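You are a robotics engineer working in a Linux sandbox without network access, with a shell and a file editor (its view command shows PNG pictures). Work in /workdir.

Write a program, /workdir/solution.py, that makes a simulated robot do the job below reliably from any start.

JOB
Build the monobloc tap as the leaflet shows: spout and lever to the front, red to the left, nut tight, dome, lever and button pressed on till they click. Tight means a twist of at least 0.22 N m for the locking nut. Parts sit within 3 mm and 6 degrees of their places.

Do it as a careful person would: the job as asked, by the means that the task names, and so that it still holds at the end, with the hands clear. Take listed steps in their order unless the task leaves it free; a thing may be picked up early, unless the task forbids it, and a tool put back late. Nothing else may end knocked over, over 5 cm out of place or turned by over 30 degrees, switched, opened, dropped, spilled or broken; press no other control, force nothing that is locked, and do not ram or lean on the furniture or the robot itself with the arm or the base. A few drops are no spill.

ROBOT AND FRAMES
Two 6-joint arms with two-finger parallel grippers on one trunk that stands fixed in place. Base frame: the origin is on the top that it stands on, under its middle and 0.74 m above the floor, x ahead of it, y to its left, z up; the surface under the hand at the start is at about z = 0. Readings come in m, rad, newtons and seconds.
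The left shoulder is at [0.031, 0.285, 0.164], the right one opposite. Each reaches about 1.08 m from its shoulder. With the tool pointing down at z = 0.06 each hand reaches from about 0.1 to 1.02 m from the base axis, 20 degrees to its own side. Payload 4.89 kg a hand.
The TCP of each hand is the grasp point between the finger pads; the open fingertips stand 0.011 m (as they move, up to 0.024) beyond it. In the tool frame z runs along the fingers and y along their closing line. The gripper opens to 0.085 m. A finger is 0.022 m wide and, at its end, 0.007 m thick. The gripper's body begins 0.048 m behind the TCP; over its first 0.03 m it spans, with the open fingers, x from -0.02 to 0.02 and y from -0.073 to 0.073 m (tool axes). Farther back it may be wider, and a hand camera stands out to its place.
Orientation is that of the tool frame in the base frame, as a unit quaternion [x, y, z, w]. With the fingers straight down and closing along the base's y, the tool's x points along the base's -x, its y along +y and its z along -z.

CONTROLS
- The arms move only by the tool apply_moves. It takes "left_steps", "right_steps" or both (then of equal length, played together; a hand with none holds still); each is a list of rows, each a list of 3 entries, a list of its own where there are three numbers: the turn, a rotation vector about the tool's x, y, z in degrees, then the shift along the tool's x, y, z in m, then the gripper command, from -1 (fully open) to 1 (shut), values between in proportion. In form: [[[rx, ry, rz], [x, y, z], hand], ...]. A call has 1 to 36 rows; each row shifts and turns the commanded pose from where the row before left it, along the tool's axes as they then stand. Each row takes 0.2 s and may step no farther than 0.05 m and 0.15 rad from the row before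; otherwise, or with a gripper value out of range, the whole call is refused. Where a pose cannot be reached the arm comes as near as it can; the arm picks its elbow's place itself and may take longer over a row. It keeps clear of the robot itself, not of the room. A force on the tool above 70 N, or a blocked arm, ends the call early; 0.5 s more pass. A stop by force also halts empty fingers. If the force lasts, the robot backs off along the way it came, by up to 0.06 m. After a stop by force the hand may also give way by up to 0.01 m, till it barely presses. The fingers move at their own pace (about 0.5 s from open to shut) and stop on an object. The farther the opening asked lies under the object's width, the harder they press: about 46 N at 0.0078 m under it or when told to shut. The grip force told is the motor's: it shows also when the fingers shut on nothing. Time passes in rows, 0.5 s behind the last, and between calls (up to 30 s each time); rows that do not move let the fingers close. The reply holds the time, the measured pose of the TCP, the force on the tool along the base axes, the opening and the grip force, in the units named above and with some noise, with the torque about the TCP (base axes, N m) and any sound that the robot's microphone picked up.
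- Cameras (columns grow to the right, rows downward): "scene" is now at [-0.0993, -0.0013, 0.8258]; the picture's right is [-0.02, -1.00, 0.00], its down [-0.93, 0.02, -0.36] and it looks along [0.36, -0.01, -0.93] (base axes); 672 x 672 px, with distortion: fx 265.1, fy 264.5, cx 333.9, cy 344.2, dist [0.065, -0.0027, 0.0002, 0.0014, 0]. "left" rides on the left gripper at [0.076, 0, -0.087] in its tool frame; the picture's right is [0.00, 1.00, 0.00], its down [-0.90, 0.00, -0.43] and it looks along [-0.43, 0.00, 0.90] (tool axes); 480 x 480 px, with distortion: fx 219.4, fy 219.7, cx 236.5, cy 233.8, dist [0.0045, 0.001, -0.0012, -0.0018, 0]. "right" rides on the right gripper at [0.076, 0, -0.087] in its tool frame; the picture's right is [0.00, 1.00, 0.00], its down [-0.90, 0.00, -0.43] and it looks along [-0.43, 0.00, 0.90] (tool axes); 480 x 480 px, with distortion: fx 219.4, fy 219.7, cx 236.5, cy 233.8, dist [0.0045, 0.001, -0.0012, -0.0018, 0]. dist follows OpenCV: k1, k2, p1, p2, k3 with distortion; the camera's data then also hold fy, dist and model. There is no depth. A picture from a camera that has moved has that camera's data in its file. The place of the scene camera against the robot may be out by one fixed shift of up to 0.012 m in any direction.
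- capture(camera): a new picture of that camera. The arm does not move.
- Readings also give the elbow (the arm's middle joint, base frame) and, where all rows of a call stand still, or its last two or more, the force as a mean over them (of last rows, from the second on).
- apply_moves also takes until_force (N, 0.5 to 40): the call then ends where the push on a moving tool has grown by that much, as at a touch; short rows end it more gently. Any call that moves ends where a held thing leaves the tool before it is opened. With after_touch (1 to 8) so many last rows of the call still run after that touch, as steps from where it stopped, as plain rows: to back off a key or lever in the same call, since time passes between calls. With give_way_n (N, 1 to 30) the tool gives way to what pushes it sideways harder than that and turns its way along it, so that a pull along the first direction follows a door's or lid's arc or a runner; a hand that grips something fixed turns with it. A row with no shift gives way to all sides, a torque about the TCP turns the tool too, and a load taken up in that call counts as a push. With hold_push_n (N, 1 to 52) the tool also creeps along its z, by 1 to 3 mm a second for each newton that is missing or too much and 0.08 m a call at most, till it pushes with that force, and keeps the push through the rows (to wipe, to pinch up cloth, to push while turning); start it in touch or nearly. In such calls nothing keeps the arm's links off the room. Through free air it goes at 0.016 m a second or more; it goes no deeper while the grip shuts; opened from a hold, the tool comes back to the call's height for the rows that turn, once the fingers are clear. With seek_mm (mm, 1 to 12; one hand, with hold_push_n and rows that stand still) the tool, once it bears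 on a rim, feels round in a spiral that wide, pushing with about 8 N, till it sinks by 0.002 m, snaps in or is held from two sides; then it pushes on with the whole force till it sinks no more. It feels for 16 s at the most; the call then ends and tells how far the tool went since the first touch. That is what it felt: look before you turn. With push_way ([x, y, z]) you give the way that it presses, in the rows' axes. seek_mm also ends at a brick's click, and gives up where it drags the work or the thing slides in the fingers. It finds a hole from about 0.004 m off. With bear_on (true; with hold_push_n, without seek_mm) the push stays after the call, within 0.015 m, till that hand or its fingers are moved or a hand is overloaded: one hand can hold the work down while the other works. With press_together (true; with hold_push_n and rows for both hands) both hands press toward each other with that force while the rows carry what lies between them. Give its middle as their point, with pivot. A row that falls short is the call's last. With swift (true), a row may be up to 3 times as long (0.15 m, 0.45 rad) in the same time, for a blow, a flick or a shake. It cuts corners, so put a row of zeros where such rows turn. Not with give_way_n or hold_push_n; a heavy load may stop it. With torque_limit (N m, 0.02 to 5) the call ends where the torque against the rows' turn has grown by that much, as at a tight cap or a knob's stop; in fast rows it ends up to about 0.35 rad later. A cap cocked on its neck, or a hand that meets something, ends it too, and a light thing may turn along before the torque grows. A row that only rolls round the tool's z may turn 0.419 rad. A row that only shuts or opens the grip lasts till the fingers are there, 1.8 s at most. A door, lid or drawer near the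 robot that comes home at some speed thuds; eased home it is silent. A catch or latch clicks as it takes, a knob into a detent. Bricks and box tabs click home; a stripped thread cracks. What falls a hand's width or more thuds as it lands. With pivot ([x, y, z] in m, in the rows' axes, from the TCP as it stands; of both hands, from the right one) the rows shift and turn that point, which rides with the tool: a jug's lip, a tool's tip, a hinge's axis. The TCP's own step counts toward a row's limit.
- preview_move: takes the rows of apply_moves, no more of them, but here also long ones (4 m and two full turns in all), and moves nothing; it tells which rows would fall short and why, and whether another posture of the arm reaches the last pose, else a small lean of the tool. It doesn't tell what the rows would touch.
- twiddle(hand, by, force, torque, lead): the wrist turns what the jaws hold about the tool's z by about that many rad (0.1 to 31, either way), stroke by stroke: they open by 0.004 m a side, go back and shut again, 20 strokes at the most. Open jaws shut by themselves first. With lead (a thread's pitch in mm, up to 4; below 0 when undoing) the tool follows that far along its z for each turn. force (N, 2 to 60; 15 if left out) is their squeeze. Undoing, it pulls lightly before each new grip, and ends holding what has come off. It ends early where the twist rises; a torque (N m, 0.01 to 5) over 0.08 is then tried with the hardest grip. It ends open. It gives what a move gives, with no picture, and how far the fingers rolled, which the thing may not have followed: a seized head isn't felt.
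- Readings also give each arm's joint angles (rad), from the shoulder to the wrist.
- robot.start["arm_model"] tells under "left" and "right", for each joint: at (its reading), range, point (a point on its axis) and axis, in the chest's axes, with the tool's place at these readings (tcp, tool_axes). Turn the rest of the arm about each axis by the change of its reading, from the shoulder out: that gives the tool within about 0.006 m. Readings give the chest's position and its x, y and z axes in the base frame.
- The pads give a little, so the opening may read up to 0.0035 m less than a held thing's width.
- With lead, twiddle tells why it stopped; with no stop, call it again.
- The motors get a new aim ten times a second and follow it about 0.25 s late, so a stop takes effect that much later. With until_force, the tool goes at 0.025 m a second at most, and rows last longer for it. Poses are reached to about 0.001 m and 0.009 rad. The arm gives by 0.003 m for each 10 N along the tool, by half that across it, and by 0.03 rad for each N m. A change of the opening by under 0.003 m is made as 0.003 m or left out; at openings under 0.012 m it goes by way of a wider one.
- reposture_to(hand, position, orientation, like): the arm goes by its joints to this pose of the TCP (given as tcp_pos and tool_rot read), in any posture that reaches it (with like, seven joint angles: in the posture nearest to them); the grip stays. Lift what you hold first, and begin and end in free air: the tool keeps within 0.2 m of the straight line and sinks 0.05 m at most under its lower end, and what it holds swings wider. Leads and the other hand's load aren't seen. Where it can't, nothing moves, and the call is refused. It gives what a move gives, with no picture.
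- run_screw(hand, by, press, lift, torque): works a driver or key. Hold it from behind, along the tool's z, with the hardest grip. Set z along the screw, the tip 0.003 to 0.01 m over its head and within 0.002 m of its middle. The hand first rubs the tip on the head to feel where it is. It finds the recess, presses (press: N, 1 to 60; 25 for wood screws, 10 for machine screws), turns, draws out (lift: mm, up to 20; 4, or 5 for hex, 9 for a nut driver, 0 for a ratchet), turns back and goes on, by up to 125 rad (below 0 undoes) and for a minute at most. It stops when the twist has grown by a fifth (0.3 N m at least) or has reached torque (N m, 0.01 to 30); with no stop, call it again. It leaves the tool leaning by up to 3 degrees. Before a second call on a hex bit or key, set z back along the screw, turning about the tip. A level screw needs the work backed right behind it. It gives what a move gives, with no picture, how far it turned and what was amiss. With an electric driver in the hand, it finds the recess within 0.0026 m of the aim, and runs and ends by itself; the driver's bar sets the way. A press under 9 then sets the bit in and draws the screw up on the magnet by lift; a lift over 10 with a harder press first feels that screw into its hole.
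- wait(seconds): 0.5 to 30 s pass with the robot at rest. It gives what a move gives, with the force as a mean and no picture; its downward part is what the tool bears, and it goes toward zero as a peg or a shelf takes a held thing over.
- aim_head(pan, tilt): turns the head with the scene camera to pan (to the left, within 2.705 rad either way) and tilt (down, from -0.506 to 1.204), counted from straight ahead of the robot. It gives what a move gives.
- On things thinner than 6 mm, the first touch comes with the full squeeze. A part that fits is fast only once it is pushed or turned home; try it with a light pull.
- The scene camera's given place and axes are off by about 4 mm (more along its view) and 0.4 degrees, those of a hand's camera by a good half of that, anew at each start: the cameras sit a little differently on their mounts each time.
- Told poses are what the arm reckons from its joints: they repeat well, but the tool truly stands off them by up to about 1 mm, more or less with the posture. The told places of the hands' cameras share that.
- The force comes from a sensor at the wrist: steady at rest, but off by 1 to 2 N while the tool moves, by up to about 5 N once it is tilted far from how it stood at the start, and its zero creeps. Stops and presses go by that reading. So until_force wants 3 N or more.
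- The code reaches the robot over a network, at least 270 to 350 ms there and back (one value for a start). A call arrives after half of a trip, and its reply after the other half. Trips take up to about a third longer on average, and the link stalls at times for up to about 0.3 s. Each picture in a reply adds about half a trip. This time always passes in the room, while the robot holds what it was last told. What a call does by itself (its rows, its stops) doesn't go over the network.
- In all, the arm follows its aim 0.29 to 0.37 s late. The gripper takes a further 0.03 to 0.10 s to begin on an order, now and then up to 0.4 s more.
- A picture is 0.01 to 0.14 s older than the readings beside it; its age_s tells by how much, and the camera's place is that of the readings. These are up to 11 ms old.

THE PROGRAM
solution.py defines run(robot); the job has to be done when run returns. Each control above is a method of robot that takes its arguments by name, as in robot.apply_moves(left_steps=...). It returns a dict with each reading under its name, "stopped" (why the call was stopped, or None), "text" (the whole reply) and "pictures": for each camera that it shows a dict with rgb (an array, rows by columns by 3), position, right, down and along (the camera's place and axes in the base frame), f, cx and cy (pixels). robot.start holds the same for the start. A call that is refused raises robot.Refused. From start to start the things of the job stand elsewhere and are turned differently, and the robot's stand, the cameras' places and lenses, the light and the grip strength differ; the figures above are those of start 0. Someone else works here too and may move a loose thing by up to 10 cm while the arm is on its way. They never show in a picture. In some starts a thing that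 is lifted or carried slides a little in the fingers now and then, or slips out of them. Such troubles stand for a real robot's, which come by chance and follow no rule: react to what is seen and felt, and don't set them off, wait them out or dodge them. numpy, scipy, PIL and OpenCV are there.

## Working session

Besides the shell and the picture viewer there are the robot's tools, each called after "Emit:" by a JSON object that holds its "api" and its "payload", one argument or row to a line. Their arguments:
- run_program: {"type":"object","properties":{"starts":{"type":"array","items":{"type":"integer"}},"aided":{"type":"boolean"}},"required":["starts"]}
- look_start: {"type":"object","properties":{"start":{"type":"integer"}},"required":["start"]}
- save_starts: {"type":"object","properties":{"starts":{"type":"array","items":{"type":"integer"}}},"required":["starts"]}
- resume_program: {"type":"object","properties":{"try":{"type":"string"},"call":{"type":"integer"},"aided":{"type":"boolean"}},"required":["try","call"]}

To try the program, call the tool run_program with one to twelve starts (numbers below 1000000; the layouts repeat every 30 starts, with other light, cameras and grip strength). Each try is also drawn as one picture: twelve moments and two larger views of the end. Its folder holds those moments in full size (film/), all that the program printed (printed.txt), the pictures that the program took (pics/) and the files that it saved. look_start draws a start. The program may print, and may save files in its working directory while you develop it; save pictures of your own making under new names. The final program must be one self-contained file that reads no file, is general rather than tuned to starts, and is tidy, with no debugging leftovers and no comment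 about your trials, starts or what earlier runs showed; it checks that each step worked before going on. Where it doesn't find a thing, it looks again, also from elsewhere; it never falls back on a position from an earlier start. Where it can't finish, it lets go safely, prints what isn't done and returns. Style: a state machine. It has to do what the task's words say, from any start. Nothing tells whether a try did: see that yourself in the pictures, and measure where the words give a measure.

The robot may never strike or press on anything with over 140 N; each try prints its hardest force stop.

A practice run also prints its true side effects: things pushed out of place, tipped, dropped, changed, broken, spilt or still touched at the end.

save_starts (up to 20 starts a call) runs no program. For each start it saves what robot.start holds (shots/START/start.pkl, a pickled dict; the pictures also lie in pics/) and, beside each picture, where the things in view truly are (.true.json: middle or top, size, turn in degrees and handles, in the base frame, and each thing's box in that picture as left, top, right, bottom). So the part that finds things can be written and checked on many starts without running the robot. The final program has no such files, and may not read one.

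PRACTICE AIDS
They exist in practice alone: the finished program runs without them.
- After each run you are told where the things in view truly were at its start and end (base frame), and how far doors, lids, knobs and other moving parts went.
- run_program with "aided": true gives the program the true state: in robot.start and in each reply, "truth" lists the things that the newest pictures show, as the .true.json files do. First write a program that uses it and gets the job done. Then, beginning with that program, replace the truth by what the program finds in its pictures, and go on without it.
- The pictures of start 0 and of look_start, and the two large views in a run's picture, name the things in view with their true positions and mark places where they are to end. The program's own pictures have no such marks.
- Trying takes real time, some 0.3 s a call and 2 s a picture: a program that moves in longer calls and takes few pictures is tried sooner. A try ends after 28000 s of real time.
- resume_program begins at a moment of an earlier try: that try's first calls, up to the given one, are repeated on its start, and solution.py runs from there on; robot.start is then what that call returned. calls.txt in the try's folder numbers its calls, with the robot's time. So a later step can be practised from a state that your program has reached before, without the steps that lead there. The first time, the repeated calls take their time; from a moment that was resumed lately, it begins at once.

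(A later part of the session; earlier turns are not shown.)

```bash
cd /workdir && cat src/40_parts.py src/50_hand.py
```

```text
# ---------------------------------------------------------------- the parts and how they are held

EVERY_WAY = tuple(range(0, 360, 15))
BLOCK_TOP = 38 * MM
BODY_TOP = 131 * MM
REST_TOP = 8.5 * MM
HALF_WIDTH = 0.585
TO_THE_WALL = 0.37
ON_ITS_SIDE, AS_IT_IS = np.pi / 2, np.pi


@dataclass
class Hold:
    """A stretch of a part for the pads to close on, in millimetres and degrees in the part's frame.

    The fingertips may reach by depth beyond its middle, and the pads may close at any of the turns about its axis.
    """
    middle: tuple
    width: float
    depth: float
    turns: tuple = EVERY_WAY
    axis_pitch: float = 0

    @property
    def opening(self):
        return min(self.width * MM + 14 * MM, FULL_OPENING)

    def tip_height(self, poses):
        """The height of the fingertips' lowest corner at some tool poses."""
        x, y, z = np.moveaxis(poses[..., 2, :3], -1, 0)
        return (poses[..., 2, 3] + z * tip_reach(self.width * MM)
                - np.abs(x) * PAD_HALF_WIDTH - np.abs(y) * (self.opening / 2 + 4 * MM))

    def grasps(self, leans=(0,), sideways=(0,), depths=(np.inf,)):
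        """Tool poses in the part's frame, and how far each is from the best grip."""
        depths = np.unique(np.minimum(depths, self.depth))
        turns, leans, sideways, depths = combinations(self.turns, leans, sideways, depths)
        offsets = np.column_stack([sideways * MM, 0 * depths, depths * MM - tip_reach(self.width * MM)])
        place = frame(origin=np.array(self.middle) * MM) @ turn(Y, self.axis_pitch * DEG)
        poses = place @ turn(UP, turns * DEG) @ turn(Y, leans * DEG) @ HAND_DOWN @ frame(origin=offsets)
        return poses, np.abs(sideways) / 15 + 0.5 * (1 - depths / self.depth)


@dataclass(eq=False)
class Part:
    """A part of the tap. Heights are those of its origin over the bench.

    It goes down the tap without force as far as snug and ends at seat. It is fitted by the first of its holds.
    The fingertips, at press_opening, feel and press a face that lies crown over its origin. It is set down
    in the last of its stances, and may fall into any of its odd stances.
    """
    name: str
    shape: Shape
    snug: float
    seat: float
    holds: list
    stances: list
    odd_stances: list = field(default_factory=list)
    keyed: bool = False
    screws: bool = False
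    clicks: bool = False
    crown: float = None
    press_opening: float = 0.0

    @property
    def slides_on(self):
        """Whether it is let go at snug to drop the rest of the way."""
        return self.snug > self.seat + 0.02

    @property
    def rests(self):
        """Tilts from which it rights itself when it is let go."""
        steady = np.arctan2(self.shape.high[1], self.shape.middle[2]) - 20 * DEG
        return np.linspace(0, steady, int(steady / (16 * DEG)) + 2)

    @property
    def set_down_tilts(self):
        """Tilts at which it may be set down, the best first; the spout is turned over by way of its side."""
        return np.append(self.rests, [ON_ITS_SIDE] * (self.shape is SPOUT))

    def tap_stances(self, top):
        """How it may come to lie on the tap, which is built up to a height."""
        upright = [lying(self.shape, floor=floor, yaws=self.stances[0].yaws, leaning=True)
                   for floor in (self.seat if self.slides_on else self.snug, top)]
        return upright + [lying(self.shape, pitch=20, floor=top - 0.012, leaning=True)]


def standing(shape, yaws):
    return [lying(shape, yaws=yaws)]


def tumbled(shape, yaws, pitches, leanings=()):
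    """The stances of a round part that has fallen: on a fixture, tipped over, or leaning on something."""
    return [lying(shape, floor=BLOCK_TOP, yaws=yaws), lying(shape, floor=REST_TOP, yaws=yaws),
            *(lying(shape, pitch=pitch, yaws=360 if pitch % 180 else yaws) for pitch in pitches),
            *(lying(shape, pitch=pitch, leaning=True) for pitch in leanings)]


def on_its_side(shape, droop, leaning=False):
    """The stances of a part that lies on its left or right side, with its long end drooping by some degrees."""
    return [lying(shape, roll=side * 90, spin=side * droop, leaning=leaning) for side in (1, -1)]


def bearing_ring(name, snug, seat):
    return Part(name, BEARING_RING, snug, seat, [Hold((0, 0, 6), 50.8, 5)],
                standing(BEARING_RING, 0), tumbled(BEARING_RING, 0, [90], [15, 45, 70]))


PARTS = [
    Part('base ring', BASE_RING, 0.080, 0.038, [Hold((0, 0, 6), 56.8, 5), Hold((0, 0, 4), 56.8, 5)],
         standing(BASE_RING, 0), tumbled(BASE_RING, 0, [90, 180], [15, 45, 70])),
    bearing_ring('lower bearing ring', 0.077, 0.048),
    Part('spout', SPOUT, 0.056, 0.056,
         [Hold((-55, 0, 38), 20.8, 13, (0, 180)), *(Hold((-x, 0, 14 + 0.437 * x), 20.8, 10, axis_pitch=-66) for x in (60, 85, 110))],
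         [lying(SPOUT, floor=REST_TOP), lying(SPOUT, pitch=-19)],
         [lying(SPOUT, roll=180, pitch=-13), *on_its_side(SPOUT, 6)], keyed=True),
    bearing_ring('upper bearing ring', 0.106, 0.106),
    Part('cartridge', CARTRIDGE, 0.0998, 0.0998, [Hold((0, 0, 58), 8.8, 8, (0, 90, 180, 270)), Hold((0, 0, 24), 34.8, 10)],
         standing(CARTRIDGE, 360), tumbled(CARTRIDGE, 360, [45, 90]), keyed=True, crown=0.066),
    Part('locking nut', NUT, 0.1255, 0.121, [Hold((0, 0, 21), 31.5, 5, tuple(range(30, 360, 60))), Hold((0, 0, 9), 46.6, 8)],
         standing(NUT, 60), tumbled(NUT, 60, [90, 124, 180], [20]), screws=True, crown=0.026, press_opening=0.018),
    Part('dome', DOME, 0.116, 0.1145, [Hold((0, 0, 15), 52.7, 7)],
         standing(DOME, 0), tumbled(DOME, 0, [90, 180], [20]), clicks=True, crown=0.035, press_opening=0.033),
    Part('lever', LEVER, 0.1515, 0.150, [Hold((0, 0, 15), 39.5, 7, (0, 180)), Hold((0, 0, 15), 39.5, 7), Hold((0, 0, 5), 39.5, 5)],
         standing(LEVER, 360),
         [*tumbled(LEVER, 360, [-24, 176]), *on_its_side(LEVER, 8), *on_its_side(LEVER, -26, leaning=True)],
         keyed=True, clicks=True, crown=0.025, press_opening=0.016),
    Part('button', BUTTON, 0.177, 0.1755, [Hold((0, 0, 6.5), 18, 5), Hold((0, 0, 2), 18, 2)],
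         standing(BUTTON, 360), tumbled(BUTTON, 360, [90, 180]), keyed=True, clicks=True, crown=0.009),
]

SWIVEL_HOLD = Hold((-125, 0, 69), 20.8, 9, (0, 180))


class Bench:
    """What is known to stand and lie on the bench."""

    def __init__(self):
        self.fixtures, self.built, self.loose, self.ruled_out = [], [], [], []

    def __iter__(self):
        return iter(self.fixtures + self.built + self.loose)

    def besides(self, thing):
        return [other for other in self if other is not thing]

    @property
    def spout(self):
        """The spout, once it is on the tap."""
        return next((thing for thing in self.built if thing.shape is SPOUT), None)

    @property
    def printed(self):
        """The things that bear pictures of parts."""
        return [thing for thing in self.fixtures if thing.shape in (LEAFLET, CARTON)]

    @property
    def wall(self):
        """How far ahead the bench ends at the wall."""
        return self.fixtures[0].pose[0, 3] + TO_THE_WALL if self.fixtures else np.inf

    @property
    def tap_top(self):
        return max([BODY_TOP] + [thing.skin[:, 2].max() for thing in self.built if thing.shape is not SPOUT])

    def on_axis(self, thing, within):
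        """Whether a thing's origin lies within some distance of the tap's axis."""
        return np.linalg.norm((thing.pose - self.fixtures[0].pose)[:2, 3]) < within

    def holds(self, thing):
        """Whether a thing lies on this bench."""
        return not self.fixtures or (abs(thing.middle[1] - self.fixtures[0].middle[1]) < HALF_WIDTH
                                     and thing.middle[0] < self.wall)

    def find_fixtures(self, views):
        """Looks for the things that stay where they are; False if the block with the tap's body is missing."""
        overheads = [Overhead(view) for view in views]
        self.fixtures = []
        for shape, yaws, share in ((BLOCK, 60, 0.55), (LEAFLET, 50, 0.1), (CARTON, 50, 0.1), (REST, 360, 0.55)):
            found = search(shape, standing(shape, yaws), views, overheads, self.fixtures, 20, share)
            self.fixtures += [thing for thing in found if thing.merit > 0.22 and self.holds(thing)][:1]
            if not self.fixtures:
                return False
        return True

    def orient_rest(self, views):
        """Tells the two ends of the spout's rest apart, once the spout that lies on it is known."""
        for rest in (thing for thing in self.fixtures if thing.shape is REST):
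            rest.pose = likeliest(REST, rest.pose @ turn(UP, [0, np.pi]), views, self.besides(rest)).pose

    def plausible(self, thing):
        """Whether a thing lies on this bench, inside nothing solid, and not just where the fingers found nothing."""
        points = carry(thing.pose, thing.shape.spots[::5])
        points = points + 2 * MM * (UP + unit(thing.middle - points))
        on_tap = self.on_axis(thing, 0.02) and thing.middle[2] > BLOCK_TOP
        inside = not on_tap and any(other.hides(thing.middle + 3 * UP, points).mean() > 0.12
                                    for other in self.fixtures if other.shape is not LEAFLET)
        missed = any(other.shape is thing.shape and np.linalg.norm(other.middle - thing.middle) < 4 * MM
                     and other.pose[:3, 2] @ thing.pose[:3, 2] > 0.98 for other in self.ruled_out)
        return self.holds(thing) and not inside and not missed

    def hunt(self, part, views, known):
        """Candidates for a part that has fallen among some known things and may lie in any way."""
        solid = self.fixtures + self.built
        views = [view.without(self.printed + known) for view in views]
        props, found = cKDTree(np.vstack([thing.skin for thing in solid + known])), []
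        overheads = [Overhead(view) for view in views]
        for stance in part.tap_stances(self.tap_top):
            things = search(part.shape, [stance], views, overheads, solid, tries=4, share=0.3)
            found += [thing for thing in things if self.on_axis(thing, 0.02) and thing.merit > LIKELY]
        views = [view.without(self.built) for view in views]
        overheads = [Overhead(view) for view in views]
        for stance in part.stances + part.odd_stances:
            things = search(part.shape, [stance], views, overheads, solid, tries=5, share=0.45)
            found += [thing for thing in things
                      if not stance.propped or thing.merit > LIKELY and props.query(thing.skin)[0].min() < 4 * MM]
        return found

    def scan(self, views, parts, fallen=None):
        """Brings the places of some loose parts up to date; one of them may have fallen."""
        def showing(thing, others):
            return [view for view in views
                    if np.linalg.norm(thing.middle - view.eye) < 0.4 and share_in_view(thing, view, others) > 0.55]

        tracked, solid = [], self.fixtures + self.built
        for thing in self.loose:
            others = self.besides(thing)
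            useful = showing(thing, others)
            tracked.append(turned_best(refit(thing, useful, others), useful, others) if useful else thing)

        wanted, fresh, overheads = [part.shape for part in parts], [], []
        for part in {part.shape: part for part in parts}.values():
            if sum(thing.shape is part.shape and thing.merit > SURE for thing in tracked) < wanted.count(part.shape):
                overheads = overheads or [Overhead(view.without(self.printed)) for view in views]
                fresh += search(part.shape, part.stances, views, overheads, solid)
        if fallen:
            known = [thing for thing in tracked if thing.shape is not fallen.shape and thing.merit > FOUND]
            tracked, fresh = ([right_side_up(thing, showing(thing, solid), solid) if thing.shape is fallen.shape else thing
                               for thing in things] for things in (tracked, fresh + self.hunt(fallen, views, known)))

        def rank(thing):
            followed = thing in tracked and not (fallen and thing.shape is fallen.shape)
            return thing.merit + thing.shape.radius + 0.1 * followed + 0.05 * thing.level + 0.03 * (tilt(thing.pose) < 0.1)

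        self.loose, free = [], [view.without([]) for view in views]
        for thing in sorted((thing for thing in tracked + fresh if thing.merit > FOUND), key=rank, reverse=True):
            shares = [(share_in_view(thing, whole), share_in_view(thing, rest)) for whole, rest in zip(views, free)]
            taken = any(whole > 0.3 for whole, _ in shares) and all(rest < 0.6 * whole or whole <= 0.3 for whole, rest in shares)
            near = any(np.linalg.norm(thing.middle - other.middle) < 0.015 for other in self.loose)
            if thing.shape in wanted and not taken and not near and self.plausible(thing):
                wanted.remove(thing.shape)
                self.loose.append(thing)
                free = [view.without([thing]) for view in free]


# ---------------------------------------------------------------- moving a hand

TRAVEL_MARGINS = (0.018, 0.005)
MEETING_HEIGHT = 0.38
STANDOFF = 0.08


class Trouble(Exception):
    """A step went wrong and has to be taken anew."""


class Lost(Trouble):
    """The part has gone astray, and may have fallen."""


class Hand:
    """One arm with its gripper and camera; it keeps clear of the things that are known on the bench."""

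    def __init__(self, robot, name, bench):
        self.robot, self.name, self.bench = robot, name, bench
        self.side = 1 if name == 'left' else -1
        self.easy_yaw = -self.side * 35 * DEG
        self.ready = moved(HAND_DOWN, [0.34, self.side * 0.24, MEETING_HEIGHT])
        self.other = self.tap = self.load = None
        self.mount = np.eye(4)
        self.opening, self.load_width = FULL_OPENING, 0.0
        self.sounds, self.wary = '', False
        self.read(robot.start)
        self.aim = self.rest = self.pose

    def read(self, reply):
        def reading(key):
            return np.array(reply[f'{self.name}_{key}'], float)

        self.pose = frame(Rotation.from_quat(reading('tool_rot')).as_matrix(), reading('tcp_pos'))
        self.force, self.width = reading('force'), float(reading('gripper_width'))
        self.stop = reply.get('stopped') or ''
        self.sounds += str(reply.get('heard') or '')

    @property
    def heard_click(self):
        return 'snap' in self.sounds or 'click' in self.sounds

    def body_gaps(self, posture, opening):
        """Room to spare between this arm and the robot itself or the wall; negative where a pose is out of reach."""
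        points, radii = hand_balls(opening)
        hand, wrist, arm = (posture.place(points), radii), posture.link_balls(6, 8), posture.link_balls(3, 5)
        other = Posture(-self.side, self.other.rest)
        points, radii = hand_balls(FULL_OPENING)
        tool = np.stack([other.place(points)] * 2, axis=2)
        fixed = (np.concatenate([MAST[0], other.links, tool[:, radii > 0.012]], axis=1),
                 np.concatenate([MAST[1], Posture.RADII + 0.015, radii[radii > 0.012] + 0.03]))
        gaps = [capsule_gaps(*hand, posture.links[:, :6], Posture.RADII[:6]),
                capsule_gaps(*wrist, posture.links[:, :4], Posture.RADII[:4] + 0.01),
                capsule_gaps(*hand, *fixed), capsule_gaps(*wrist, *fixed) - 0.01, capsule_gaps(*arm, *fixed) - 0.01]
        gaps += [self.bench.wall - centres[..., 0] - radii for centres, radii in (hand, wrist)]
        return np.minimum(np.hstack(gaps).min(axis=1) - SELF_MARGIN, 0.2 * posture.slack)

    def bench_gaps(self, posture, opening, load=None, things=None, floor=0.0):
        """How far the arm and its load stay from the things on the bench, as far as they stand above a floor."""
        points, radii = hand_balls(opening)
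        if load:
            skin = carry(load.pose, load.shape.skin[::len(load.shape.skin) // 120 + 1])
            points, radii = np.vstack([points, skin]), np.concatenate([radii, np.zeros(len(skin))])
        links, link_radii = posture.link_balls(4, 8)
        centres = np.concatenate([posture.place(points), links], axis=1)
        radii = np.concatenate([radii, link_radii + 0.01])
        skin = np.vstack([np.empty((0, 3)), *(thing.skin for thing in (self.bench if things is None else things))])
        nearest = cKDTree(skin[skin[:, 2] > floor + 2 * MM]).query(centres, distance_upper_bound=0.11)[0]
        return np.minimum((centres[..., 2] - radii)[:, radii > 0.01].min(axis=1) - floor, (nearest - radii).min(axis=1))

    def rows(self, path):
        path = np.concatenate([[self.aim], path])
        turns = rotation_between(path[:-1], path[1:]) / DEG
        shifts = (inverse(path[:-1]) @ path[1:])[:, :3, 3]
        command = float(np.clip(1 - 2 * self.opening / FULL_OPENING, -1, 1))
        return [[rotation.tolist(), offset.tolist(), command] for rotation, offset in zip(turns, shifts)]

    def allowed(self, path):
        """Whether the robot can follow a path; where it passes near itself, the robot is asked."""
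        spare = self.body_gaps(Posture(self.side, np.concatenate([[self.aim], path])), self.width)
        if spare.min() > 0.02 or spare.min() < min(spare[0], 0) - 0.01:
            return spare.min() > 0
        rows = self.rows(path[np.unique(np.linspace(0, len(path) - 1, 36).astype(int))])
        return f'{self.name} hand would fall short' not in self.robot.preview_move(**{f'{self.name}_steps': rows})

    def follow(self, path, **options):
        """Moves through the poses of a path, a row for each; True if a force that was asked for ended it."""
        for first in range(0, len(path), 36):
            piece, before = np.array(path[first:first + 36]), self.aim
            self.read(self.robot.apply_moves(**{f'{self.name}_steps': self.rows(piece)}, **options))
            self.aim = piece[-1]
            if self.load and ('left the tool' in self.stop or self.width < self.load_width - 4 * MM):
                self.aim, self.load = self.pose, None
                raise Lost('it slipped out of the fingers')
            if 'left the tool' in self.stop:
                self.aim = self.pose
                return self.follow(path[first + distance(piece, self.pose).argmin():], **options)
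            if 'as was asked' in self.stop and 'until_force' in options:
                way = unit(piece[-1, :3, 3] - before[:3, 3])
                self.aim = moved(before, way * dot(way, self.pose[:3, 3] - before[:3, 3]))
                return True
            if self.stop or 'hold_push_n' in options or distance(self.aim, self.pose) > 0.02:
                self.aim = self.pose
            if self.stop and not options:
                raise Trouble(f'the {self.name} arm was stopped: {self.stop}')
        return False

    def slide(self, offset, stride=0.025, **options):
        """Moves straight by an offset along the base axes."""
        rows = int(np.linalg.norm(offset) / stride) + 1
        return self.follow(moved(self.aim, np.arange(1, rows + 1)[:, None] / rows * offset), **options)

    def feel(self, offset, force):
        """Moves slowly by an offset; True if it met that force on the way."""
        return self.slide(offset, 0.005 if np.linalg.norm(offset) > 0.02 else 0.002, until_force=force)

    def grip(self, opening):
        self.opening = min(opening, FULL_OPENING)
        self.follow([self.aim] * 2)

    def close_on(self, hold):
        """Shuts the fingers; False, with the fingers open again, if what they meet isn't as wide as a hold."""
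        with contextlib.suppress(Trouble):
            self.grip(max(hold.width - 9, 0) * MM)
        self.load_width = self.width
        if abs(self.width / MM - hold.width + 1) > 3:
            self.grip(hold.opening)
            return False
        return True

    def route(self, goal):
        """The lowest path to a pose that keeps clear of everything, or None."""
        ends = Posture(self.side, np.array([self.aim, goal]))
        end_gaps, lowest = self.bench_gaps(ends, self.width, self.load), min(self.aim[2, 3], goal[2, 3])
        heights, slack = np.arange(lowest, max(lowest + 0.01, 0.46), 0.04), min(ends.slack[0], 0) - 0.05
        for wanted, height, arc in itertools.product(TRAVEL_MARGINS, heights, (False, True)):
            margins = np.minimum(end_gaps - 3 * MM, wanted)
            corners = [self.aim, *(moved(end, UP * max(height - end[2, 3], 0)) for end in ends.poses), goal]
            legs = [Posture(self.side, glide(self.side, a, b, 0.015, arc)) for a, b in zip(corners, corners[1:])]
            if all(leg.slack.min() > slack and self.bench_gaps(leg, self.width, self.load).min() >= margin
                   for leg, margin in zip(legs, (margins[0], margins.min(), margins[1]))):
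                legs = [glide(self.side, a, b, 0.025 if self.load else 0.045, arc)
                        for a, b in zip(corners, corners[1:]) if not np.allclose(a, b)] or [goal[None]]
                path = np.concatenate([np.concatenate([leg, leg[-1:]]) for leg in legs])[:-1]
                if self.allowed(path):
                    return path
        return None

    def go(self, goal):
        """Travels to a pose; a wary hand isn't sure how its load sits, and feels its way."""
        path = self.route(goal)
        if path is None:
            raise Trouble(f'the {self.name} arm has no free way')
        if self.follow(path, **({'until_force': 20} if self.load and self.wary else {})):
            self.aim = self.pose
            raise Trouble('it met something on the way')
        self.aim = frame(self.aim[:3, :3], self.pose[:3, 3])

    def settle(self, goal, tolerance=0.7 * MM):
        """Takes out what is left between the measured pose and a goal."""
        for gain in (1.0, 0.6, 0.5):
            offset, rotation = goal[:3, 3] - self.pose[:3, 3], rotation_between(self.pose, goal)
            if np.linalg.norm(offset) < tolerance and np.linalg.norm(rotation) < 0.012:
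                return
            gain *= 0.6 if np.linalg.norm(offset) < 2 * MM else 1.0
            self.follow(glide(self.side, self.aim, moved(self.aim @ turn(rotation, gain), gain * offset), 0.02))

    def park(self):
        self.rest = moved(HAND_DOWN, [0.36, self.side * 0.56, 0.36])
        if distance(self.aim, self.rest) > 0.01:
            self.opening = FULL_OPENING
            self.go(self.rest)

    @contextlib.contextmanager
    def minding(self, other):
        """Plans round the other arm as it now stands, away from its resting place."""
        rest, other.rest = other.rest, other.pose
        try:
            yield
        finally:
            other.rest = rest

    def withdraw(self):
        """Backs away from the other hand and parks."""
        if distance(self.pose, self.other.pose) < STANDOFF:
            self.slide(-STANDOFF * self.pose[:3, 2])
        with self.minding(self.other):
            self.go(self.ready)
            self.park()

    def look(self):
        return View(self.robot.capture(camera=self.name)['pictures'][self.name], self.mount, self.width)
```

```bash
cd /workdir && cat src/55_plan.py
```

```text
# ---------------------------------------------------------------- choosing a grasp

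LOOK_HEIGHT = 0.11


@dataclass
class Plan:
    """How to take a part: grasp is the tool's pose in its frame, and spin its yaw on the tap.

    Without a spin the part can't go to the tap from this grasp, and is first set down where it can.
    """
    hand: Hand
    hold: Hold
    grasp: np.ndarray
    spin: float = None


def room_beside(thing, spout):
    """How far a thing lies from under the spout's pipe."""
    pipe_line = carry(spout.pose, np.outer(np.linspace(0.04, 0.17, 27), -X))
    return cKDTree(thing.skin[:, :2]).query(pipe_line[:, :2])[0].min() - 0.01


def taking_costs(hand, hold, thing, picks, others):
    """How awkward it is to come down to some tool poses round a thing; infinite where it can't be done."""
    floor = thing.skin[:, 2].min()
    way = Posture(hand.side, np.concatenate([moved(picks, UP * height) for height in (0, 0.02, 0.05, LOOK_HEIGHT)]))
    end = Posture(hand.side, picks)
    body, room, own = (gaps.reshape(4, -1).min(axis=0) for gaps in (
        hand.body_gaps(way, hold.opening), hand.bench_gaps(way, hold.opening, things=others, floor=floor),
        hand.bench_gaps(way, hold.opening, things=[thing], floor=floor)))
    closing = hand.bench_gaps(end, (hold.width + 7) * MM, things=[thing], floor=floor)
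    possible = (body > 0) & (room > 3 * MM) & (own > 3 * MM) & (closing > MM) & (hold.tip_height(picks) > floor + 0.3 * MM)
    eyes = way.place(CAMERA[None, :3, 3])[:, 0]
    blind = np.any([other.hides(thing.middle, eyes) for other in others], axis=0).reshape(4, -1).mean(axis=0)
    costs = (2 * ramp(room, 0.015, 0) + ramp(body, 0.03, 0) + 0.1 * np.abs(end.roll) + blind
             + np.linalg.norm(picks[:, :3, 3] - SHOULDER * [1, hand.side, 1], axis=1))
    return np.where(possible, costs, np.inf)


def fitting_plans(hand, part, thing, others):
    """(cost, plan) for the grasps that can take a part straight to the tap."""
    hold = part.holds[0]
    grasps = hold.grasps()[0]
    yaws = heading(grasps @ HAND_DOWN)
    spins = 0 * yaws if part.keyed else hand.easy_yaw - yaws
    picks = thing.pose @ grasps
    costs = taking_costs(hand, hold, thing, picks, others) + np.where(picks[:, 2, 2] < -0.6, 0, np.inf)
    beside = [other for other in others if other.shape is not BLOCK and other not in hand.bench.built]
    for height in (part.snug, 0.21):
        posture = Posture(hand.side, moved(hand.tap, UP * height) @ turn(UP, spins) @ grasps)
        free = (hand.body_gaps(posture, hold.opening) > 0) & (hand.bench_gaps(posture, hold.opening, things=beside) > 0.008)
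        costs = np.where(free, costs, np.inf)
    axis_behind_fingers = inverse(grasps)[:, 0, 3] < -0.02
    costs = costs + 0.3 * np.abs(wrap(yaws + spins - hand.easy_yaw)) + 4 * axis_behind_fingers
    return [(cost, Plan(hand, hold, grasp, spin)) for cost, grasp, spin in zip(costs, grasps, spins) if cost < np.inf]


def righted(part, hold, grasps, rest):
    """Tool poses that stand a held part over the origin, tipped by rest at the most, and how far it has to drop there."""
    up = part.stances[-1].pose[2, :3] @ grasps[:, :3, :3]
    if rest == ON_ITS_SIDE:
        up, rest = grasps[:, 1, :3] * -np.copysign(1, grasps[:, 1, 2:3]), 12 * DEG
    angles = np.maximum(np.arccos(np.clip(-up[:, 2], -1, 1)) - rest, 0)
    tools = HAND_DOWN @ frame(Rotation.from_rotvec(unit(np.cross(UP, up) + 1e-6 * Y) * angles[:, None]).as_matrix())
    held = tools @ inverse(grasps)
    bottom = (held[:, 2, :3] @ part.shape.spots.T).min(axis=1) + held[:, 2, 3]
    lowest = np.minimum(bottom, hold.tip_height(tools) - MM)
    middle = held[:, :2, :3] @ part.shape.middle + held[:, :2, 3]
    return moved(tools, -np.column_stack([middle, lowest])), bottom - lowest


def set_down_pose(hand, part, hold, grasp, rest, near, without=None):
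    """A tool pose that sets a held part down on a free spot near a place, where it can well be taken anew; or None."""
    others = hand.bench.besides(without)
    spots = np.column_stack(combinations(np.arange(0.16, 0.53, 0.03), np.arange(-0.45, 0.46, 0.03), [0.0]))
    room = cKDTree(np.vstack([other.skin for other in others]) * [1, 1, 0]).query(spots)[0] - min(part.shape.radius, 0.05)
    handy = np.hypot(spots[:, 0] - SHOULDER[0], SHOULDER[1] - np.abs(spots[:, 1])) > 0.31
    costs = np.linalg.norm(spots - near, axis=1) + 0.5 * ramp(room, 0.09 if rest else 0.06, 0.02)
    spots = spots[np.argsort(np.where(handy & (room > 0.02), costs, np.inf))[:50:2]]
    spot, yaw = combinations(range(len(spots)), np.arange(-180, 180, 30) * DEG)
    poses = moved(turn(UP, yaw) @ righted(part, hold, grasp[None], rest)[0], spots[spot])
    load, free = Thing(part.shape, inverse(grasp)), True
    for height in (0, 0.05):
        posture = Posture(hand.side, moved(poses, UP * height))
        free = free & (hand.body_gaps(posture, hold.opening) > 0.005) & (
            hand.bench_gaps(posture, hold.opening, load, others) > 0.008)
    costs = 0.1 * spot + 0.3 * np.abs(posture.roll - Posture(hand.side, hand.aim).roll)
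    poses, takers = poses[free][np.argsort(costs[free])], (hand, hand.other)
    stays_tipped = rest > part.rests[-1]
    for pose in poses[:60:6] if stays_tipped else poses[:30]:
        stood = Thing(part.shape, pose @ load.pose)
        if stays_tipped:
            if any(moving_plans(taker, part, stood, part.rests[-1]) for taker in takers):
                return pose
        elif rest or any(cost < 4 for taker in takers for cost, _ in fitting_plans(taker, part, stood, others)):
            return pose
    return next(iter(poses), None) if stays_tipped else None


def moving_plans(hand, part, thing, rest):
    """(cost, plan) for the grasps from which a part can be set down elsewhere, tipped by rest at the most."""
    plans, floor = [], thing.skin[:, 2].min()
    for rank, hold in enumerate(part.holds):
        grasps, costs = hold.grasps(range(-180, 180, 10), (0, -4, 4, -7.5, 7.5), (hold.depth, hold.depth / 2 + 1, 3))
        picks = thing.pose @ grasps
        keep = (picks[:, 2, 2] < -0.4) & (hold.tip_height(picks) > floor + 0.3 * MM) & (Posture(hand.side, picks).slack > 0)
        if keep.any():
            grasps, costs, picks = grasps[keep], costs[keep], picks[keep]
            places, drops = righted(part, hold, grasps, rest)
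            clear = hand.bench_gaps(Posture(hand.side, moved(places, [0.5, 0, 0])), hold.opening, things=[]) > 0.008
            costs = costs + 0.3 * rank + 1.5 * ((np.pi - tilt(picks)) ** 2 + (np.pi - tilt(places)) ** 2) + 200 * drops
            usable = np.flatnonzero(clear & (drops < 5 * MM) & (hand.body_gaps(Posture(hand.side, picks), hold.opening) > 0))
            best = usable[np.argsort(costs[usable])[:200]]
            if len(best):
                costs = costs[best] + taking_costs(hand, hold, thing, picks[best], hand.bench.besides(thing))
                plans += [(cost, Plan(hand, hold, grasp)) for cost, grasp in zip(costs, grasps[best]) if cost < np.inf]
    return plans


def taking_over(hand, part, hold, grasp):
    """The plan by which the other hand takes a part from above while this one holds it; or None."""
    busy, busy_radii = hand_balls(hold.width * MM)
    busy, skin, plans = np.stack([carry(grasp, busy)] * 2, axis=1)[None], cKDTree(part.shape.skin), []
    for free in part.holds:
        grasps, costs = free.grasps(depths=np.linspace(free.depth, 1.5, 4))
        for opening, back in ((free.width * MM, 0), ((free.width + 7) * MM, 0), (free.opening, 0.02)):
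            points, radii = hand_balls(opening)
            centres = Posture(hand.side, grasps).place(points - back * UP)
            gaps = capsule_gaps(centres, radii, busy, busy_radii).min(axis=1)
            clear = opening == free.width * MM or (skin.query(centres)[0] - radii).min(axis=1) > MM
            costs = np.where(clear & (gaps > 3 * MM), costs + 0.2 * ramp(gaps, 0.015, 0), np.inf)
        plans.append((costs.min(), Plan(hand.other, free, grasps[costs.argmin()])))
    cost, plan = min(plans, key=lambda entry: entry[0])
    return plan if cost < np.inf else None


def meeting_pose(giver, grasp, plan):
    """The pose in which a hand holds out a part for the other one to take it by a plan; or None."""
    ahead, swing, pitch, roll = combinations((0.29, 0.36), *(np.array(angles) * DEG for angles in (
        (-40, -25, -10, 10, 25, 40), (65, 90, 115), range(0, 360, 30))))
    poses = moved(turn(UP, swing) @ turn(X, giver.side * pitch) @ turn(UP, roll), np.outer(ahead, X) + MEETING_HEIGHT * UP)
    ends = [(hand, poses @ tool @ shift(z=-back))
            for hand, tool in ((giver, grasp), (plan.hand, plan.grasp)) for back in (0, STANDOFF)]

    def spare(hand, tools):
        posture = Posture(hand.side, tools)
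        return np.minimum(hand.body_gaps(posture, FULL_OPENING), hand.bench_gaps(posture, FULL_OPENING) - 0.02)

    costs = 0
    for hand, tools in ends:
        joints = Posture(hand.side, tools).joints
        costs = costs + ramp(spare(hand, tools), 0.06, 0) + 0.2 * np.abs(joints[:, 5]) + np.cos(joints[:, 4]) ** 4
    return next((poses[best] for best in np.argsort(costs)[:40] if all(
        spare(hand, glide(hand.side, hand.ready, tools[best], 0.02)).min() > 0 for hand, tools in ends)), None)


def choose_plan(hands, part, thing):
    """The best way to take a part: to fit it, else to stand it up, else to hand it over, else to move it; or None."""
    def first_possible(plans, leads_on=lambda plan: True, tries=12):
        for _, plan in sorted(plans, key=lambda entry: entry[0])[:tries]:
            if leads_on(plan) and plan.hand.route(moved(thing.pose @ plan.grasp, UP * LOOK_HEIGHT)) is not None:
                return plan
        return None

    def moving(rest):
        return [entry for hand in hands for entry in moving_plans(hand, part, thing, rest)]

    best = first_possible([entry for hand in hands for entry in fitting_plans(hand, part, thing, hand.bench.besides(thing))])
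    rests = part.set_down_tilts
    gains = tilt(thing.pose) - rests
    for rest in rests[(gains < 125 * DEG) & ((gains > 25 * DEG) | (rests == 0))]:
        best = best or first_possible(moving(rest), lambda plan: set_down_pose(
            plan.hand, part, plan.hold, plan.grasp, rest, thing.middle, thing) is not None)
    plans = [] if best else moving(AS_IT_IS)
    return best or first_possible(plans, lambda plan: taking_over(plan.hand, part, plan.hold, plan.grasp), 60) or first_possible(plans)


def look_pose(hand, place, range_, unlike=None):
    """A tool pose from which the hand's camera sees a place from above, by a ray unlike a given one; or None."""
    yaw, pitch, off_centre = combinations(*(np.array(angles) * DEG for angles in (
        range(-150, 181, 30), (0, 12, 25, -12), (0, 12, 25))))
    tools = turn(UP, yaw) @ turn(Y, pitch) @ HAND_DOWN
    rays = (tools @ turn(Y, off_centre - 25 * DEG))[:, :3, 2]
    tools = moved(tools, place - range_ * rays - tools[:, :3, :3] @ CAMERA[:3, 3])
    posture = Posture(hand.side, tools)
    eyes = (tools @ CAMERA)[:, :3, 3]
    free = ((hand.body_gaps(posture, FULL_OPENING) > 0) & (hand.bench_gaps(posture, FULL_OPENING) > 0.025)
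            & (tools[:, 2, 3] > 0.13) & (rays[:, 2] < -0.8))
    hidden = np.any([thing.hides(place + MM * UP, eyes) for thing in hand.bench.fixtures], axis=0)
    costs = 0.3 * np.abs(posture.roll - Posture(hand.side, hand.aim).roll) + np.abs(pitch) + off_centre / 2 + 3 * hidden
    if unlike is not None:
        costs = costs + 20 * np.maximum(rays @ unlike - 0.8, 0)
    return next((tool for tool in tools[free][np.argsort(costs[free])][:10] if hand.route(tool) is not None), None)
```

```bash
cd /workdir && cat src/60_job.py
```

```text
# ---------------------------------------------------------------- the job

SURVEY_SPOTS = ((0.47, 0.24), (0.26, 0.19))
BLOCK_LEEWAY = np.array([10 * MM, 10 * MM, 0, 0, 0, 5 * DEG])
MOUNT_LEEWAY = np.array([2 * MM] * 3 + [0.25 * DEG] * 3)
TROUBLES_A_PART = 8
STEPS_A_PART = 70
NUT_TORQUE = 0.32
PUSHES = (25, 38, 52)


class Job:
    """A state machine: each state is a method that does one step and returns the state to go on with."""

    def __init__(self, robot):
        self.robot, self.bench = robot, Bench()
        left, right = self.hands = [Hand(robot, name, self.bench) for name in ('left', 'right')]
        left.other, right.other = right, left
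        self.hand = left
        self.todo = list(PARTS)
        self.plan = self.placed = None
        self.last_seen = np.array([0.3, 0.0, 0.0])
        self.fallen = self.offered = False
        self.troubles = self.steps = 0
        self.survey_views, self.looks = [], []

    def run(self):
        state = self.survey
        while state and self.troubles < TROUBLES_A_PART and self.steps < STEPS_A_PART:
            self.steps += 1
            try:
                state = state()
            except (Trouble, self.robot.Refused) as trouble:
                print(f'{self.part.name if self.todo else "last check"}: {trouble}')
                self.troubles += 1
                if isinstance(trouble, Lost):
                    self.last_seen, self.fallen = self.hand.pose[:3, 3], True
                state = self.recover
        if state:
            self.give_up()

    # ---- helpers

    @property
    def part(self):
        return self.todo[0]

    @property
    def alikes(self):
        """The loose things that are of the same kind as the part at hand."""
        return [thing for thing in self.bench.loose if thing.shape is self.part.shape]

    @property
    def target(self):
        """Where the part at hand is believed to lie; None as long as it or its twin is missing."""
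        if len(self.alikes) < sum(part.shape is self.part.shape for part in self.todo):
            return None
        return min(self.alikes, key=lambda thing: np.linalg.norm(thing.middle - self.last_seen) - self.bench.on_axis(thing, 0.02))

    @property
    def height(self):
        """The height of the held part's origin."""
        return (self.hand.pose @ self.hand.load.pose)[2, 3]

    @property
    def viewing_height(self):
        """The height of the tool from which the part is looked at on the tap."""
        return max(self.bench.tap_top, self.part.snug + min(self.part.shape.high[2], 0.07)) + 0.05

    def tool_at(self, height):
        """The tool pose that holds the part on the tap's axis at a height."""
        return moved(self.hand.tap, UP * height) @ turn(UP, self.plan.spin) @ inverse(self.hand.load.pose)

    def sits_on_tap(self, thing):
        """Whether the part at hand has gone down the tap as far as it does by itself."""
        return self.bench.on_axis(thing, 5 * MM) and tilt(thing.pose) < 8 * DEG and thing.pose[2, 3] < self.part.snug + 8 * MM

    def use(self, hand):
        """Makes a hand the working one, with the other out of its way."""
        if hand is not self.hand:
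            self.hand.park()
            self.hand = hand
        return hand

    def scan(self, views):
        self.bench.scan(views, self.todo, self.part if self.fallen else None)

    def look_at(self, place, range_, unlike=None):
        """A picture of a place by the hand that suits it best, or None."""
        for hand in sorted(self.hands, key=lambda hand: -hand.side * place[1] - 0.15 * (hand is self.hand)):
            pose = look_pose(hand, place, range_, unlike)
            if pose is not None:
                self.use(hand).opening = FULL_OPENING
                hand.go(pose)
                return hand.look()
        return None

    def confirm(self, place):
        """Looks at a place from two sides; True if the part is still known after that."""
        first = self.look_at(place, 0.25)
        second = first and self.look_at(place, 0.25, unit(place - first.eye))
        self.scan([view for view in (first, second) if view])
        self.bench.loose = [thing for thing in self.bench.loose if thing.merit > FOUND + 0.03 or thing not in self.alikes]
        return self.target is not None

    def look_at_spout(self):
        """Looks which way the fitted spout points, and returns its yaw on the tap."""
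        spout = self.bench.spout
        view = self.look_at(spout.middle + 0.04 * UP, 0.24)
        if view is None:
            raise Trouble("the spout can't be seen")
        seat = moved(self.hand.tap, UP * spout.pose[2, 3])
        others = self.bench.besides(spout)
        seen = likeliest(SPOUT, seat @ turn(UP, np.arange(-100, 101, 2) * DEG), [view], others)
        seen = refit(seen, [view], others)
        self.note('spout', view, seen)
        if seen.merit < FOUND:
            raise Trouble("the spout doesn't show on the tap")
        yaw = heading(inverse(seat) @ seen.pose)
        spout.pose = seat @ turn(UP, yaw)
        return yaw

    def swivel(self, start, goal):
        """Takes the fitted spout by its pipe and turns it from one yaw to another."""
        spout, grasps = self.bench.spout, SWIVEL_HOLD.grasps()[0]
        yaws, ways = np.linspace(start, goal, int(abs(goal - start) / (3 * DEG)) + 2), []
        for hand, grasp in itertools.product(self.hands, grasps):
            path = moved(hand.tap, UP * spout.pose[2, 3]) @ turn(UP, yaws) @ grasp
            posture = Posture(hand.side, path)
            clear = hand.bench_gaps(posture, SWIVEL_HOLD.opening, things=self.bench.besides(spout))
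            if hand.body_gaps(posture, SWIVEL_HOLD.opening).min() > 0 and clear.min() > 5 * MM and np.ptp(posture.roll) < np.pi:
                ways.append((taking_costs(hand, SWIVEL_HOLD, spout, path[:1], self.bench.besides(spout))[0] - 0.5 * (hand is self.hand), hand, path))
        cost, hand, path = min(ways, key=lambda way: way[0], default=(np.inf, None, None))
        if cost == np.inf:
            raise Trouble('no hand can swivel the spout')
        self.use(hand).opening = SWIVEL_HOLD.opening
        hand.go(moved(path[0], UP * 0.05))
        hand.settle(moved(path[0], UP * 0.05), MM)
        if hand.feel(-UP * 0.05, 7):
            raise Trouble('the fingers met something beside the spout')
        hand.grip((SWIVEL_HOLD.width - 4) * MM)
        hand.follow(hand.aim @ inverse(path[0]) @ path[1:], until_force=25)
        hand.grip(SWIVEL_HOLD.opening)
        spout.pose = spout.pose @ turn(UP, goal - start)
        hand.slide(UP * 0.08)

    def miss(self, thing, why):
        """Gives up a belief about where the part lies."""
        self.bench.loose.remove(thing)
        self.bench.ruled_out.append(thing)
        raise Lost(why)

    def let_go(self):
        self.hand.load = None
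        self.hand.grip(self.plan.hold.opening)

    def inspect_load(self):
        """Looks how the part sits in the fingers; True if it has slid."""
        hand = self.hand
        view, tool = hand.look(), hand.pose
        held = Thing(hand.load.shape, tool @ hand.load.pose)

        def change(thing):
            return thing.middle - held.middle, np.linalg.norm(rotation_between(held.pose, thing.pose))

        def worth(thing):
            offset, angle = change(thing)
            return thing.merit - 2 * np.linalg.norm(offset) - 0.08 * angle

        near = fit(held, [view], IN_FINGERS, reach=3, axes=tool[:3, :3])
        pads = tool @ shift(z=tip_reach(hand.width) - self.plan.hold.depth * MM)
        seen = max([replace(near, merit=score(near, [view])), *search_in_hand(held, view, pads)], key=worth)
        offset, angle = change(seen)
        across = np.linalg.norm(np.cross(offset, unit(held.middle - view.eye)))
        slid = seen.merit > FOUND and (across > 1.6 * MM or np.linalg.norm(offset) > 4 * MM or angle > 3.5 * DEG)
        self.note('inspect', view, held, seen, slid)
        if slid:
            hand.load = Thing(held.shape, inverse(tool) @ seen.pose)
        return slid

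    def note(self, *a):
        pass

    # ---- states: getting to know the bench

    def survey(self):
        """Looks over the bench with both hands and finds the things that stand on it."""
        for hand in self.hands:
            hand.park()
        self.survey_views = []
        for hand in self.hands:
            self.use(hand)
            for x, y in SURVEY_SPOTS:
                hand.go(moved(HAND_DOWN, [x + 0.015 * self.troubles, hand.side * (y - 0.04 * self.troubles), 0.31]))
                self.survey_views.append((hand, hand.look()))
        if not self.bench.find_fixtures([view for _, view in self.survey_views]):
            raise Trouble("the tap's body doesn't show")
        return self.calibrate

    def calibrate(self):
        """Views the tap's body from three sides with each hand, to fix its place and the camera's seat on that hand."""
        for hand in self.hands[::-1]:
            self.use(hand)
            block, views = self.bench.fixtures[0], []
            for yaw in hand.easy_yaw + np.array([-80, 80, 0]) * hand.side * DEG:
                hand.go(moved(turn(UP, yaw) @ HAND_DOWN, block.pose[:3, 3] + 0.2 * UP))
                views.append(hand.look())
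            for reach in (8, 4, 2):
                block = fit(block, views, BLOCK_LEEWAY, reach=reach, mount_leeway=MOUNT_LEEWAY)
            self.note('calibrated', block, edge_score(block, views))
            if edge_score(block, views) < 0.45:
                raise Trouble("the tap's body isn't seen clearly")
            hand.mount, hand.tap = inverse(views[0].told) @ views[0].pose, block.pose
            self.bench.fixtures[0] = block
        for hand, view in self.survey_views:
            view.pose = view.told @ hand.mount
        views = [view for _, view in self.survey_views]
        self.scan(views)
        self.bench.orient_rest(views)
        self.troubles = 0
        return self.approach

    def locate(self):
        """Looks for the part, beginning where it was last seen, and makes sure of it from two sides."""
        spots = np.column_stack(combinations((0.14, 0.32, 0.5), (-0.48, -0.24, 0, 0.24, 0.48), [0.0]))
        spots, self.looks = sorted(spots, key=lambda spot: np.linalg.norm(spot - self.last_seen)), []
        self.fallen = self.fallen or self.troubles > 0
        for spot in (self.last_seen * [1, 1, 0], *spots):
            view = self.look_at(spot, 0.32 + 0.01 * self.troubles)
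            if view:
                self.scan([view])
            places = sorted((thing.middle for thing in self.alikes), key=lambda place: np.linalg.norm(place - spot))
            if self.target and all(map(self.confirm, places)):
                self.fallen = False
                return self.adopt if self.sits_on_tap(self.target) else self.approach
        self.bench.ruled_out = []
        raise Trouble("it doesn't show anywhere")

    # ---- states: handling a part

    def approach(self):
        """Brings a hand over the part and looks whether it still lies there; looks that keep differing are pooled."""
        if not self.target:
            return self.locate
        self.last_seen = self.target.middle
        if self.bench.spout and self.last_seen[2] < 0.1 and room_beside(self.target, self.bench.spout) < 0.03:
            return self.uncover
        plan = self.plan = choose_plan(self.hands, self.part, self.target)
        if plan is None:
            self.bench.loose.remove(self.target)
            raise Trouble('no hand can take it where it lies')
        pick = self.target.pose @ plan.grasp
        self.use(plan.hand).opening = plan.hold.opening
        self.hand.go(moved(pick, UP * LOOK_HEIGHT))
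        self.looks.append(self.hand.look())
        self.scan(self.looks[-2:] if len(self.looks) > 3 else self.looks[-1:])
        if not self.target:
            return self.locate
        now = self.target.pose @ plan.grasp
        if distance(pick, now) > 0.006 or np.linalg.norm(rotation_between(pick, now)) > 12 * DEG:
            return self.approach
        if taking_costs(self.hand, plan.hold, self.target, now[None], self.bench.besides(self.target))[0] == np.inf:
            return self.approach
        return self.take

    def uncover(self):
        """Swivels the fitted spout away from over the part."""
        start = self.look_at_spout()
        seat = self.bench.spout.pose @ turn(UP, -start)

        def worth(yaw):
            spout = Thing(SPOUT, seat @ turn(UP, yaw))
            return (10 * min(room_beside(self.target, spout), 0.07) - 0.01 * abs(yaw)
                    + sum(min(room_beside(thing, spout), 0.04) for thing in self.bench.loose))

        self.swivel(start, max(np.arange(-75, 76, 15) * DEG, key=worth))
        return self.approach

    def take(self):
        """Comes down round the part, looks once more, grips it and lifts it."""
        hand, plan, before = self.hand, self.plan, self.target
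        others, self.looks = self.bench.besides(before), []
        hand.settle(moved(before.pose @ plan.grasp, UP * LOOK_HEIGHT), 2 * MM)
        if hand.feel(-UP * (LOOK_HEIGHT - MM), 7):
            self.miss(before, 'the fingers met something on the way down')
        view = hand.look()
        thing = refit(before, [view], others, reach=6)
        self.note('take', before, thing, view)
        if share_in_view(before, view, others) < 0.2:
            thing = before
        elif edge_score(thing, [view], others) < 0.25:
            self.miss(before, "it doesn't show between the fingers")
        pick = thing.pose @ plan.grasp
        hand.settle(pick)
        if not hand.close_on(plan.hold):
            self.miss(before, "the fingers didn't close on it")
        off_centre = (inverse(hand.pose) @ pick)[:3, 3] * [1, 0, 1]
        hand.load = Thing(thing.shape, moved(inverse(plan.grasp), off_centre))
        self.bench.loose.remove(before)
        self.offered, hand.wary = False, not thing.level or tilt(thing.pose) > 0.1 and self.troubles > 0
        hand.slide(UP * (0.02 + self.bench.on_axis(thing, 0.02) * max(self.bench.tap_top - self.height, 0)), 0.01)
        return self.set_down if plan.spin is None else self.bring

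    def set_down(self):
        """Sets the part down on a free spot, as upright as the hand can, to take it anew from there."""
        hand, part, hold = self.hand, self.part, self.plan.hold
        for _ in range(3):
            for rest in (*part.set_down_tilts, AS_IT_IS):
                if rest == AS_IT_IS and not self.offered and taking_over(hand, part, hold, inverse(hand.load.pose)):
                    return self.hand_over
                pose = set_down_pose(hand, part, hold, inverse(hand.load.pose), rest, hand.pose[:3, 3] * [1, 1, 0])
                if pose is not None and hand.route(moved(pose, UP * 0.02)) is not None:
                    break
            else:
                raise Trouble('there is no free spot for it')
            hand.go(moved(pose, UP * 0.02))
            if not self.inspect_load():
                break
        hand.feel(-UP * 0.022, 4)
        self.last_seen, self.fallen = carry(hand.pose, hand.load.middle), rest > 0 or self.troubles > 0
        self.let_go()
        hand.slide(UP * LOOK_HEIGHT)
        self.scan([hand.look()])
        return self.locate if self.fallen else self.approach

    def hand_over(self):
        """Holds out a part that is upside down, for the other hand to take it from its top."""
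        giver, taker = self.hand, self.hand.other
        self.offered = True
        giver.go(giver.ready)
        for _ in range(3):
            grasp = inverse(giver.load.pose)
            plan = taking_over(giver, self.part, self.plan.hold, grasp)
            meeting = plan and meeting_pose(giver, grasp, plan)
            if meeting is None:
                raise Trouble("the hands can't meet")
            if giver.route(meeting @ grasp) is None:
                giver.go(giver.ready)
            giver.go(meeting @ grasp)
            if not self.inspect_load():
                break
        pick = giver.pose @ giver.load.pose @ plan.grasp
        taker.opening = plan.hold.opening
        try:
            with taker.minding(giver):
                taker.go(taker.ready)
                taker.go(pick @ shift(z=-STANDOFF))
            taker.settle(pick @ shift(z=-STANDOFF))
            if taker.feel(STANDOFF * pick[:3, 2], 6):
                raise Trouble('the hands met each other')
            taker.settle(pick)
            if not taker.close_on(plan.hold):
                raise Trouble("the other hand didn't close on it")
            self.let_go()
            self.hand, self.plan, taker.load = taker, plan, Thing(self.part.shape, inverse(plan.grasp))
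        finally:
            self.hand.other.withdraw()
            self.hand.go(self.hand.ready)
        return self.set_down

    def bring(self):
        """Carries the part over the tap and lines it up with the axis, as it now sits in the fingers."""
        hand, hover = self.hand, self.bench.tap_top + 0.02
        for _ in range(3):
            if np.pi - tilt(self.tool_at(hover)) > 15 * DEG:
                return self.set_down
            hand.go(self.tool_at(hover))
            if not self.inspect_load():
                break
        hand.settle(self.tool_at(hover))
        hand.sounds = ''
        return self.insert

    def insert(self):
        """Lowers the part onto the tap, feeling for the way where it meets a rim, and lets it go."""
        hand, part = self.hand, self.part
        touched = hand.feel(UP * (part.snug - (0 if part.slides_on else 5 * MM) - self.height), 5)
        self.note('felt', touched, self.height)
        if touched and self.height > part.snug + 2 * MM:
            hand.follow([hand.aim] * 3, hold_push_n=8, seek_mm=5, push_way=(-hand.pose[2, :3]).tolist())
            self.note('sought', self.height)
        if self.height > part.snug + (0.03 if part.slides_on else 7 * MM):
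            hand.slide(UP * (self.bench.tap_top + 0.02 - self.height))
            self.troubles += 1
            return self.bring if self.troubles % 3 else self.set_down
        self.placed = Thing(part.shape, hand.pose @ hand.load.pose)
        self.let_go()
        hand.slide(UP * (self.viewing_height - hand.pose[2, 3]))
        return self.examine

    def adopt(self):
        """Brings a hand over a part that has dropped onto the tap by itself."""
        self.placed = self.target
        self.bench.loose.remove(self.placed)
        self.hand.go(moved(self.hand.tap, UP * self.viewing_height) @ turn(UP, self.hand.easy_yaw) @ HAND_DOWN)
        self.hand.sounds = ''
        return self.examine

    def examine(self):
        """Looks whether the part has gone down the tap and faces the right way."""
        hand, part = self.hand, self.part
        hand.grip(FULL_OPENING)
        views, solid = [hand.look()], self.bench.fixtures + self.bench.built
        upright = hand.tap @ turn(UP, heading(inverse(hand.tap) @ self.placed.pose))
        heights = np.arange(part.seat, self.bench.tap_top + 2 * MM, 1.5 * MM)
        seen = likeliest(part.shape, moved(upright, np.outer(heights, UP)), views, solid)
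        seen = turned_best(refit(seen, views, solid), views, solid)
        seen = self.placed = right_side_up(seen, views, solid) if self.troubles and not part.slides_on else seen
        self.note('examine', views[0], seen, seen.pose[2, 3])
        if seen.merit < FOUND:
            raise Lost("it doesn't show on the tap")
        askew = part.keyed and part.shape is not SPOUT and abs(heading(inverse(hand.tap) @ seen.pose)) > 3.5 * DEG
        if askew or not self.sits_on_tap(seen):
            return self.take_off
        return self.screw if part.screws else self.press if part.crown else self.next_part

    def take_off(self):
        """Counts a part that sits wrongly on the tap as loose again."""
        print(f'{self.part.name}: it sits wrongly and is taken off again')
        self.troubles += 1
        self.bench.loose.append(self.placed)
        self.last_seen = self.placed.middle
        return self.approach

    def twiddle(self, by, **options):
        """Turns the nut between the fingers; True if it came tight."""
        hand = self.hand
        hand.read(self.robot.twiddle(hand=hand.name, by=by, force=25, lead=np.copysign(1.5, by), **options))
        hand.aim = hand.pose
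        self.note('twiddled', hand.stop)
        return 'torque asked' in hand.stop

    def screw(self):
        """Takes the nut by its flats and turns it down till it is tight."""
        hand, part, hold = self.hand, self.part, self.part.holds[0]
        grasps = moved(hand.tap, UP * part.snug) @ turn(UP, heading(inverse(hand.tap) @ self.placed.pose)) @ hold.grasps()[0]
        pose = grasps[np.linalg.norm(rotation_between(hand.pose, grasps), axis=1).argmin()]
        hand.opening = hold.opening
        hand.settle(moved(pose, UP * 0.03), 2 * MM)
        if hand.feel(-UP * 0.03, 7):
            raise Lost('the fingers met something on the way down')
        hand.settle(pose)
        tight = any(self.twiddle(24, torque=NUT_TORQUE) for _ in range(3))
        hand.grip(hold.opening)
        hand.slide(UP * 0.035)
        return self.press if tight else self.take_off

    def press(self):
        """Feels with the fingertips how deep the part sits, and presses it home if it is one that clicks."""
        hand, part = self.hand, self.part
        upright = hand.tap @ turn(UP, heading(inverse(hand.tap) @ hand.pose @ HAND_DOWN)) @ HAND_DOWN
        reach = part.crown + tip_reach(part.press_opening)
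        hand.grip(part.press_opening)
        hand.settle(moved(upright, UP * (part.snug + 0.012 + reach)))
        touched = hand.feel(UP * (part.seat + reach - 5 * MM - hand.pose[2, 3]), 5)
        proud = hand.pose[2, 3] - reach - part.seat
        self.note('touched', touched, proud)
        for push in PUSHES:
            if part.clicks and touched and proud < 5 * MM and not hand.heard_click:
                hand.follow([hand.aim] * 8, hold_push_n=push)
                self.note('pressed', push, hand.pose[2, 3] - reach - part.seat, hand.sounds)
        hand.slide(UP * 0.04)
        if not touched:
            raise Lost("it isn't on the tap")
        home = hand.heard_click if part.clicks else proud < 2 * MM
        return self.next_part if home else self.take_off

    def next_part(self):
        seat = moved(self.hand.tap, UP * self.part.seat)
        self.bench.built.append(Thing(self.part.shape, seat @ turn(UP, heading(inverse(seat) @ self.placed.pose))))
        self.todo.pop(0)
        self.troubles = self.steps = 0
        self.fallen, self.bench.ruled_out = False, []
        return self.approach if self.todo else self.align

    def align(self):
        """Turns the spout to the front, unless it points there."""
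        yaw = self.look_at_spout()
        if abs(yaw) < 1.5 * DEG:
            return self.finish
        self.swivel(yaw, 0)
        self.troubles += 1
        return self.align

    # ---- states: ending and getting out of trouble

    def recover(self):
        """Gets the hand clear after a trouble and takes the step up again."""
        hand = self.hand
        if not all(hand.tap is not None for hand in self.hands):
            return self.survey
        hand.slide(UP * max(0.24 - hand.pose[2, 3], 0.001))
        return self.set_down if hand.load else self.locate if self.todo else self.align

    def finish(self):
        self.hand.park()
        print('The tap is built.')

    def give_up(self):
        """Sets down what is held, gets the hand clear and tells what is left."""
        for step in (self.recover, self.set_down, self.hand.park):
            with contextlib.suppress(Trouble, self.robot.Refused):
                if self.hand.load or step != self.set_down:
                    step()
        print('Not done: ' + (', '.join(part.name for part in self.todo) or 'turning the spout to the front'))


def run(robot):
    Job(robot).run()
```

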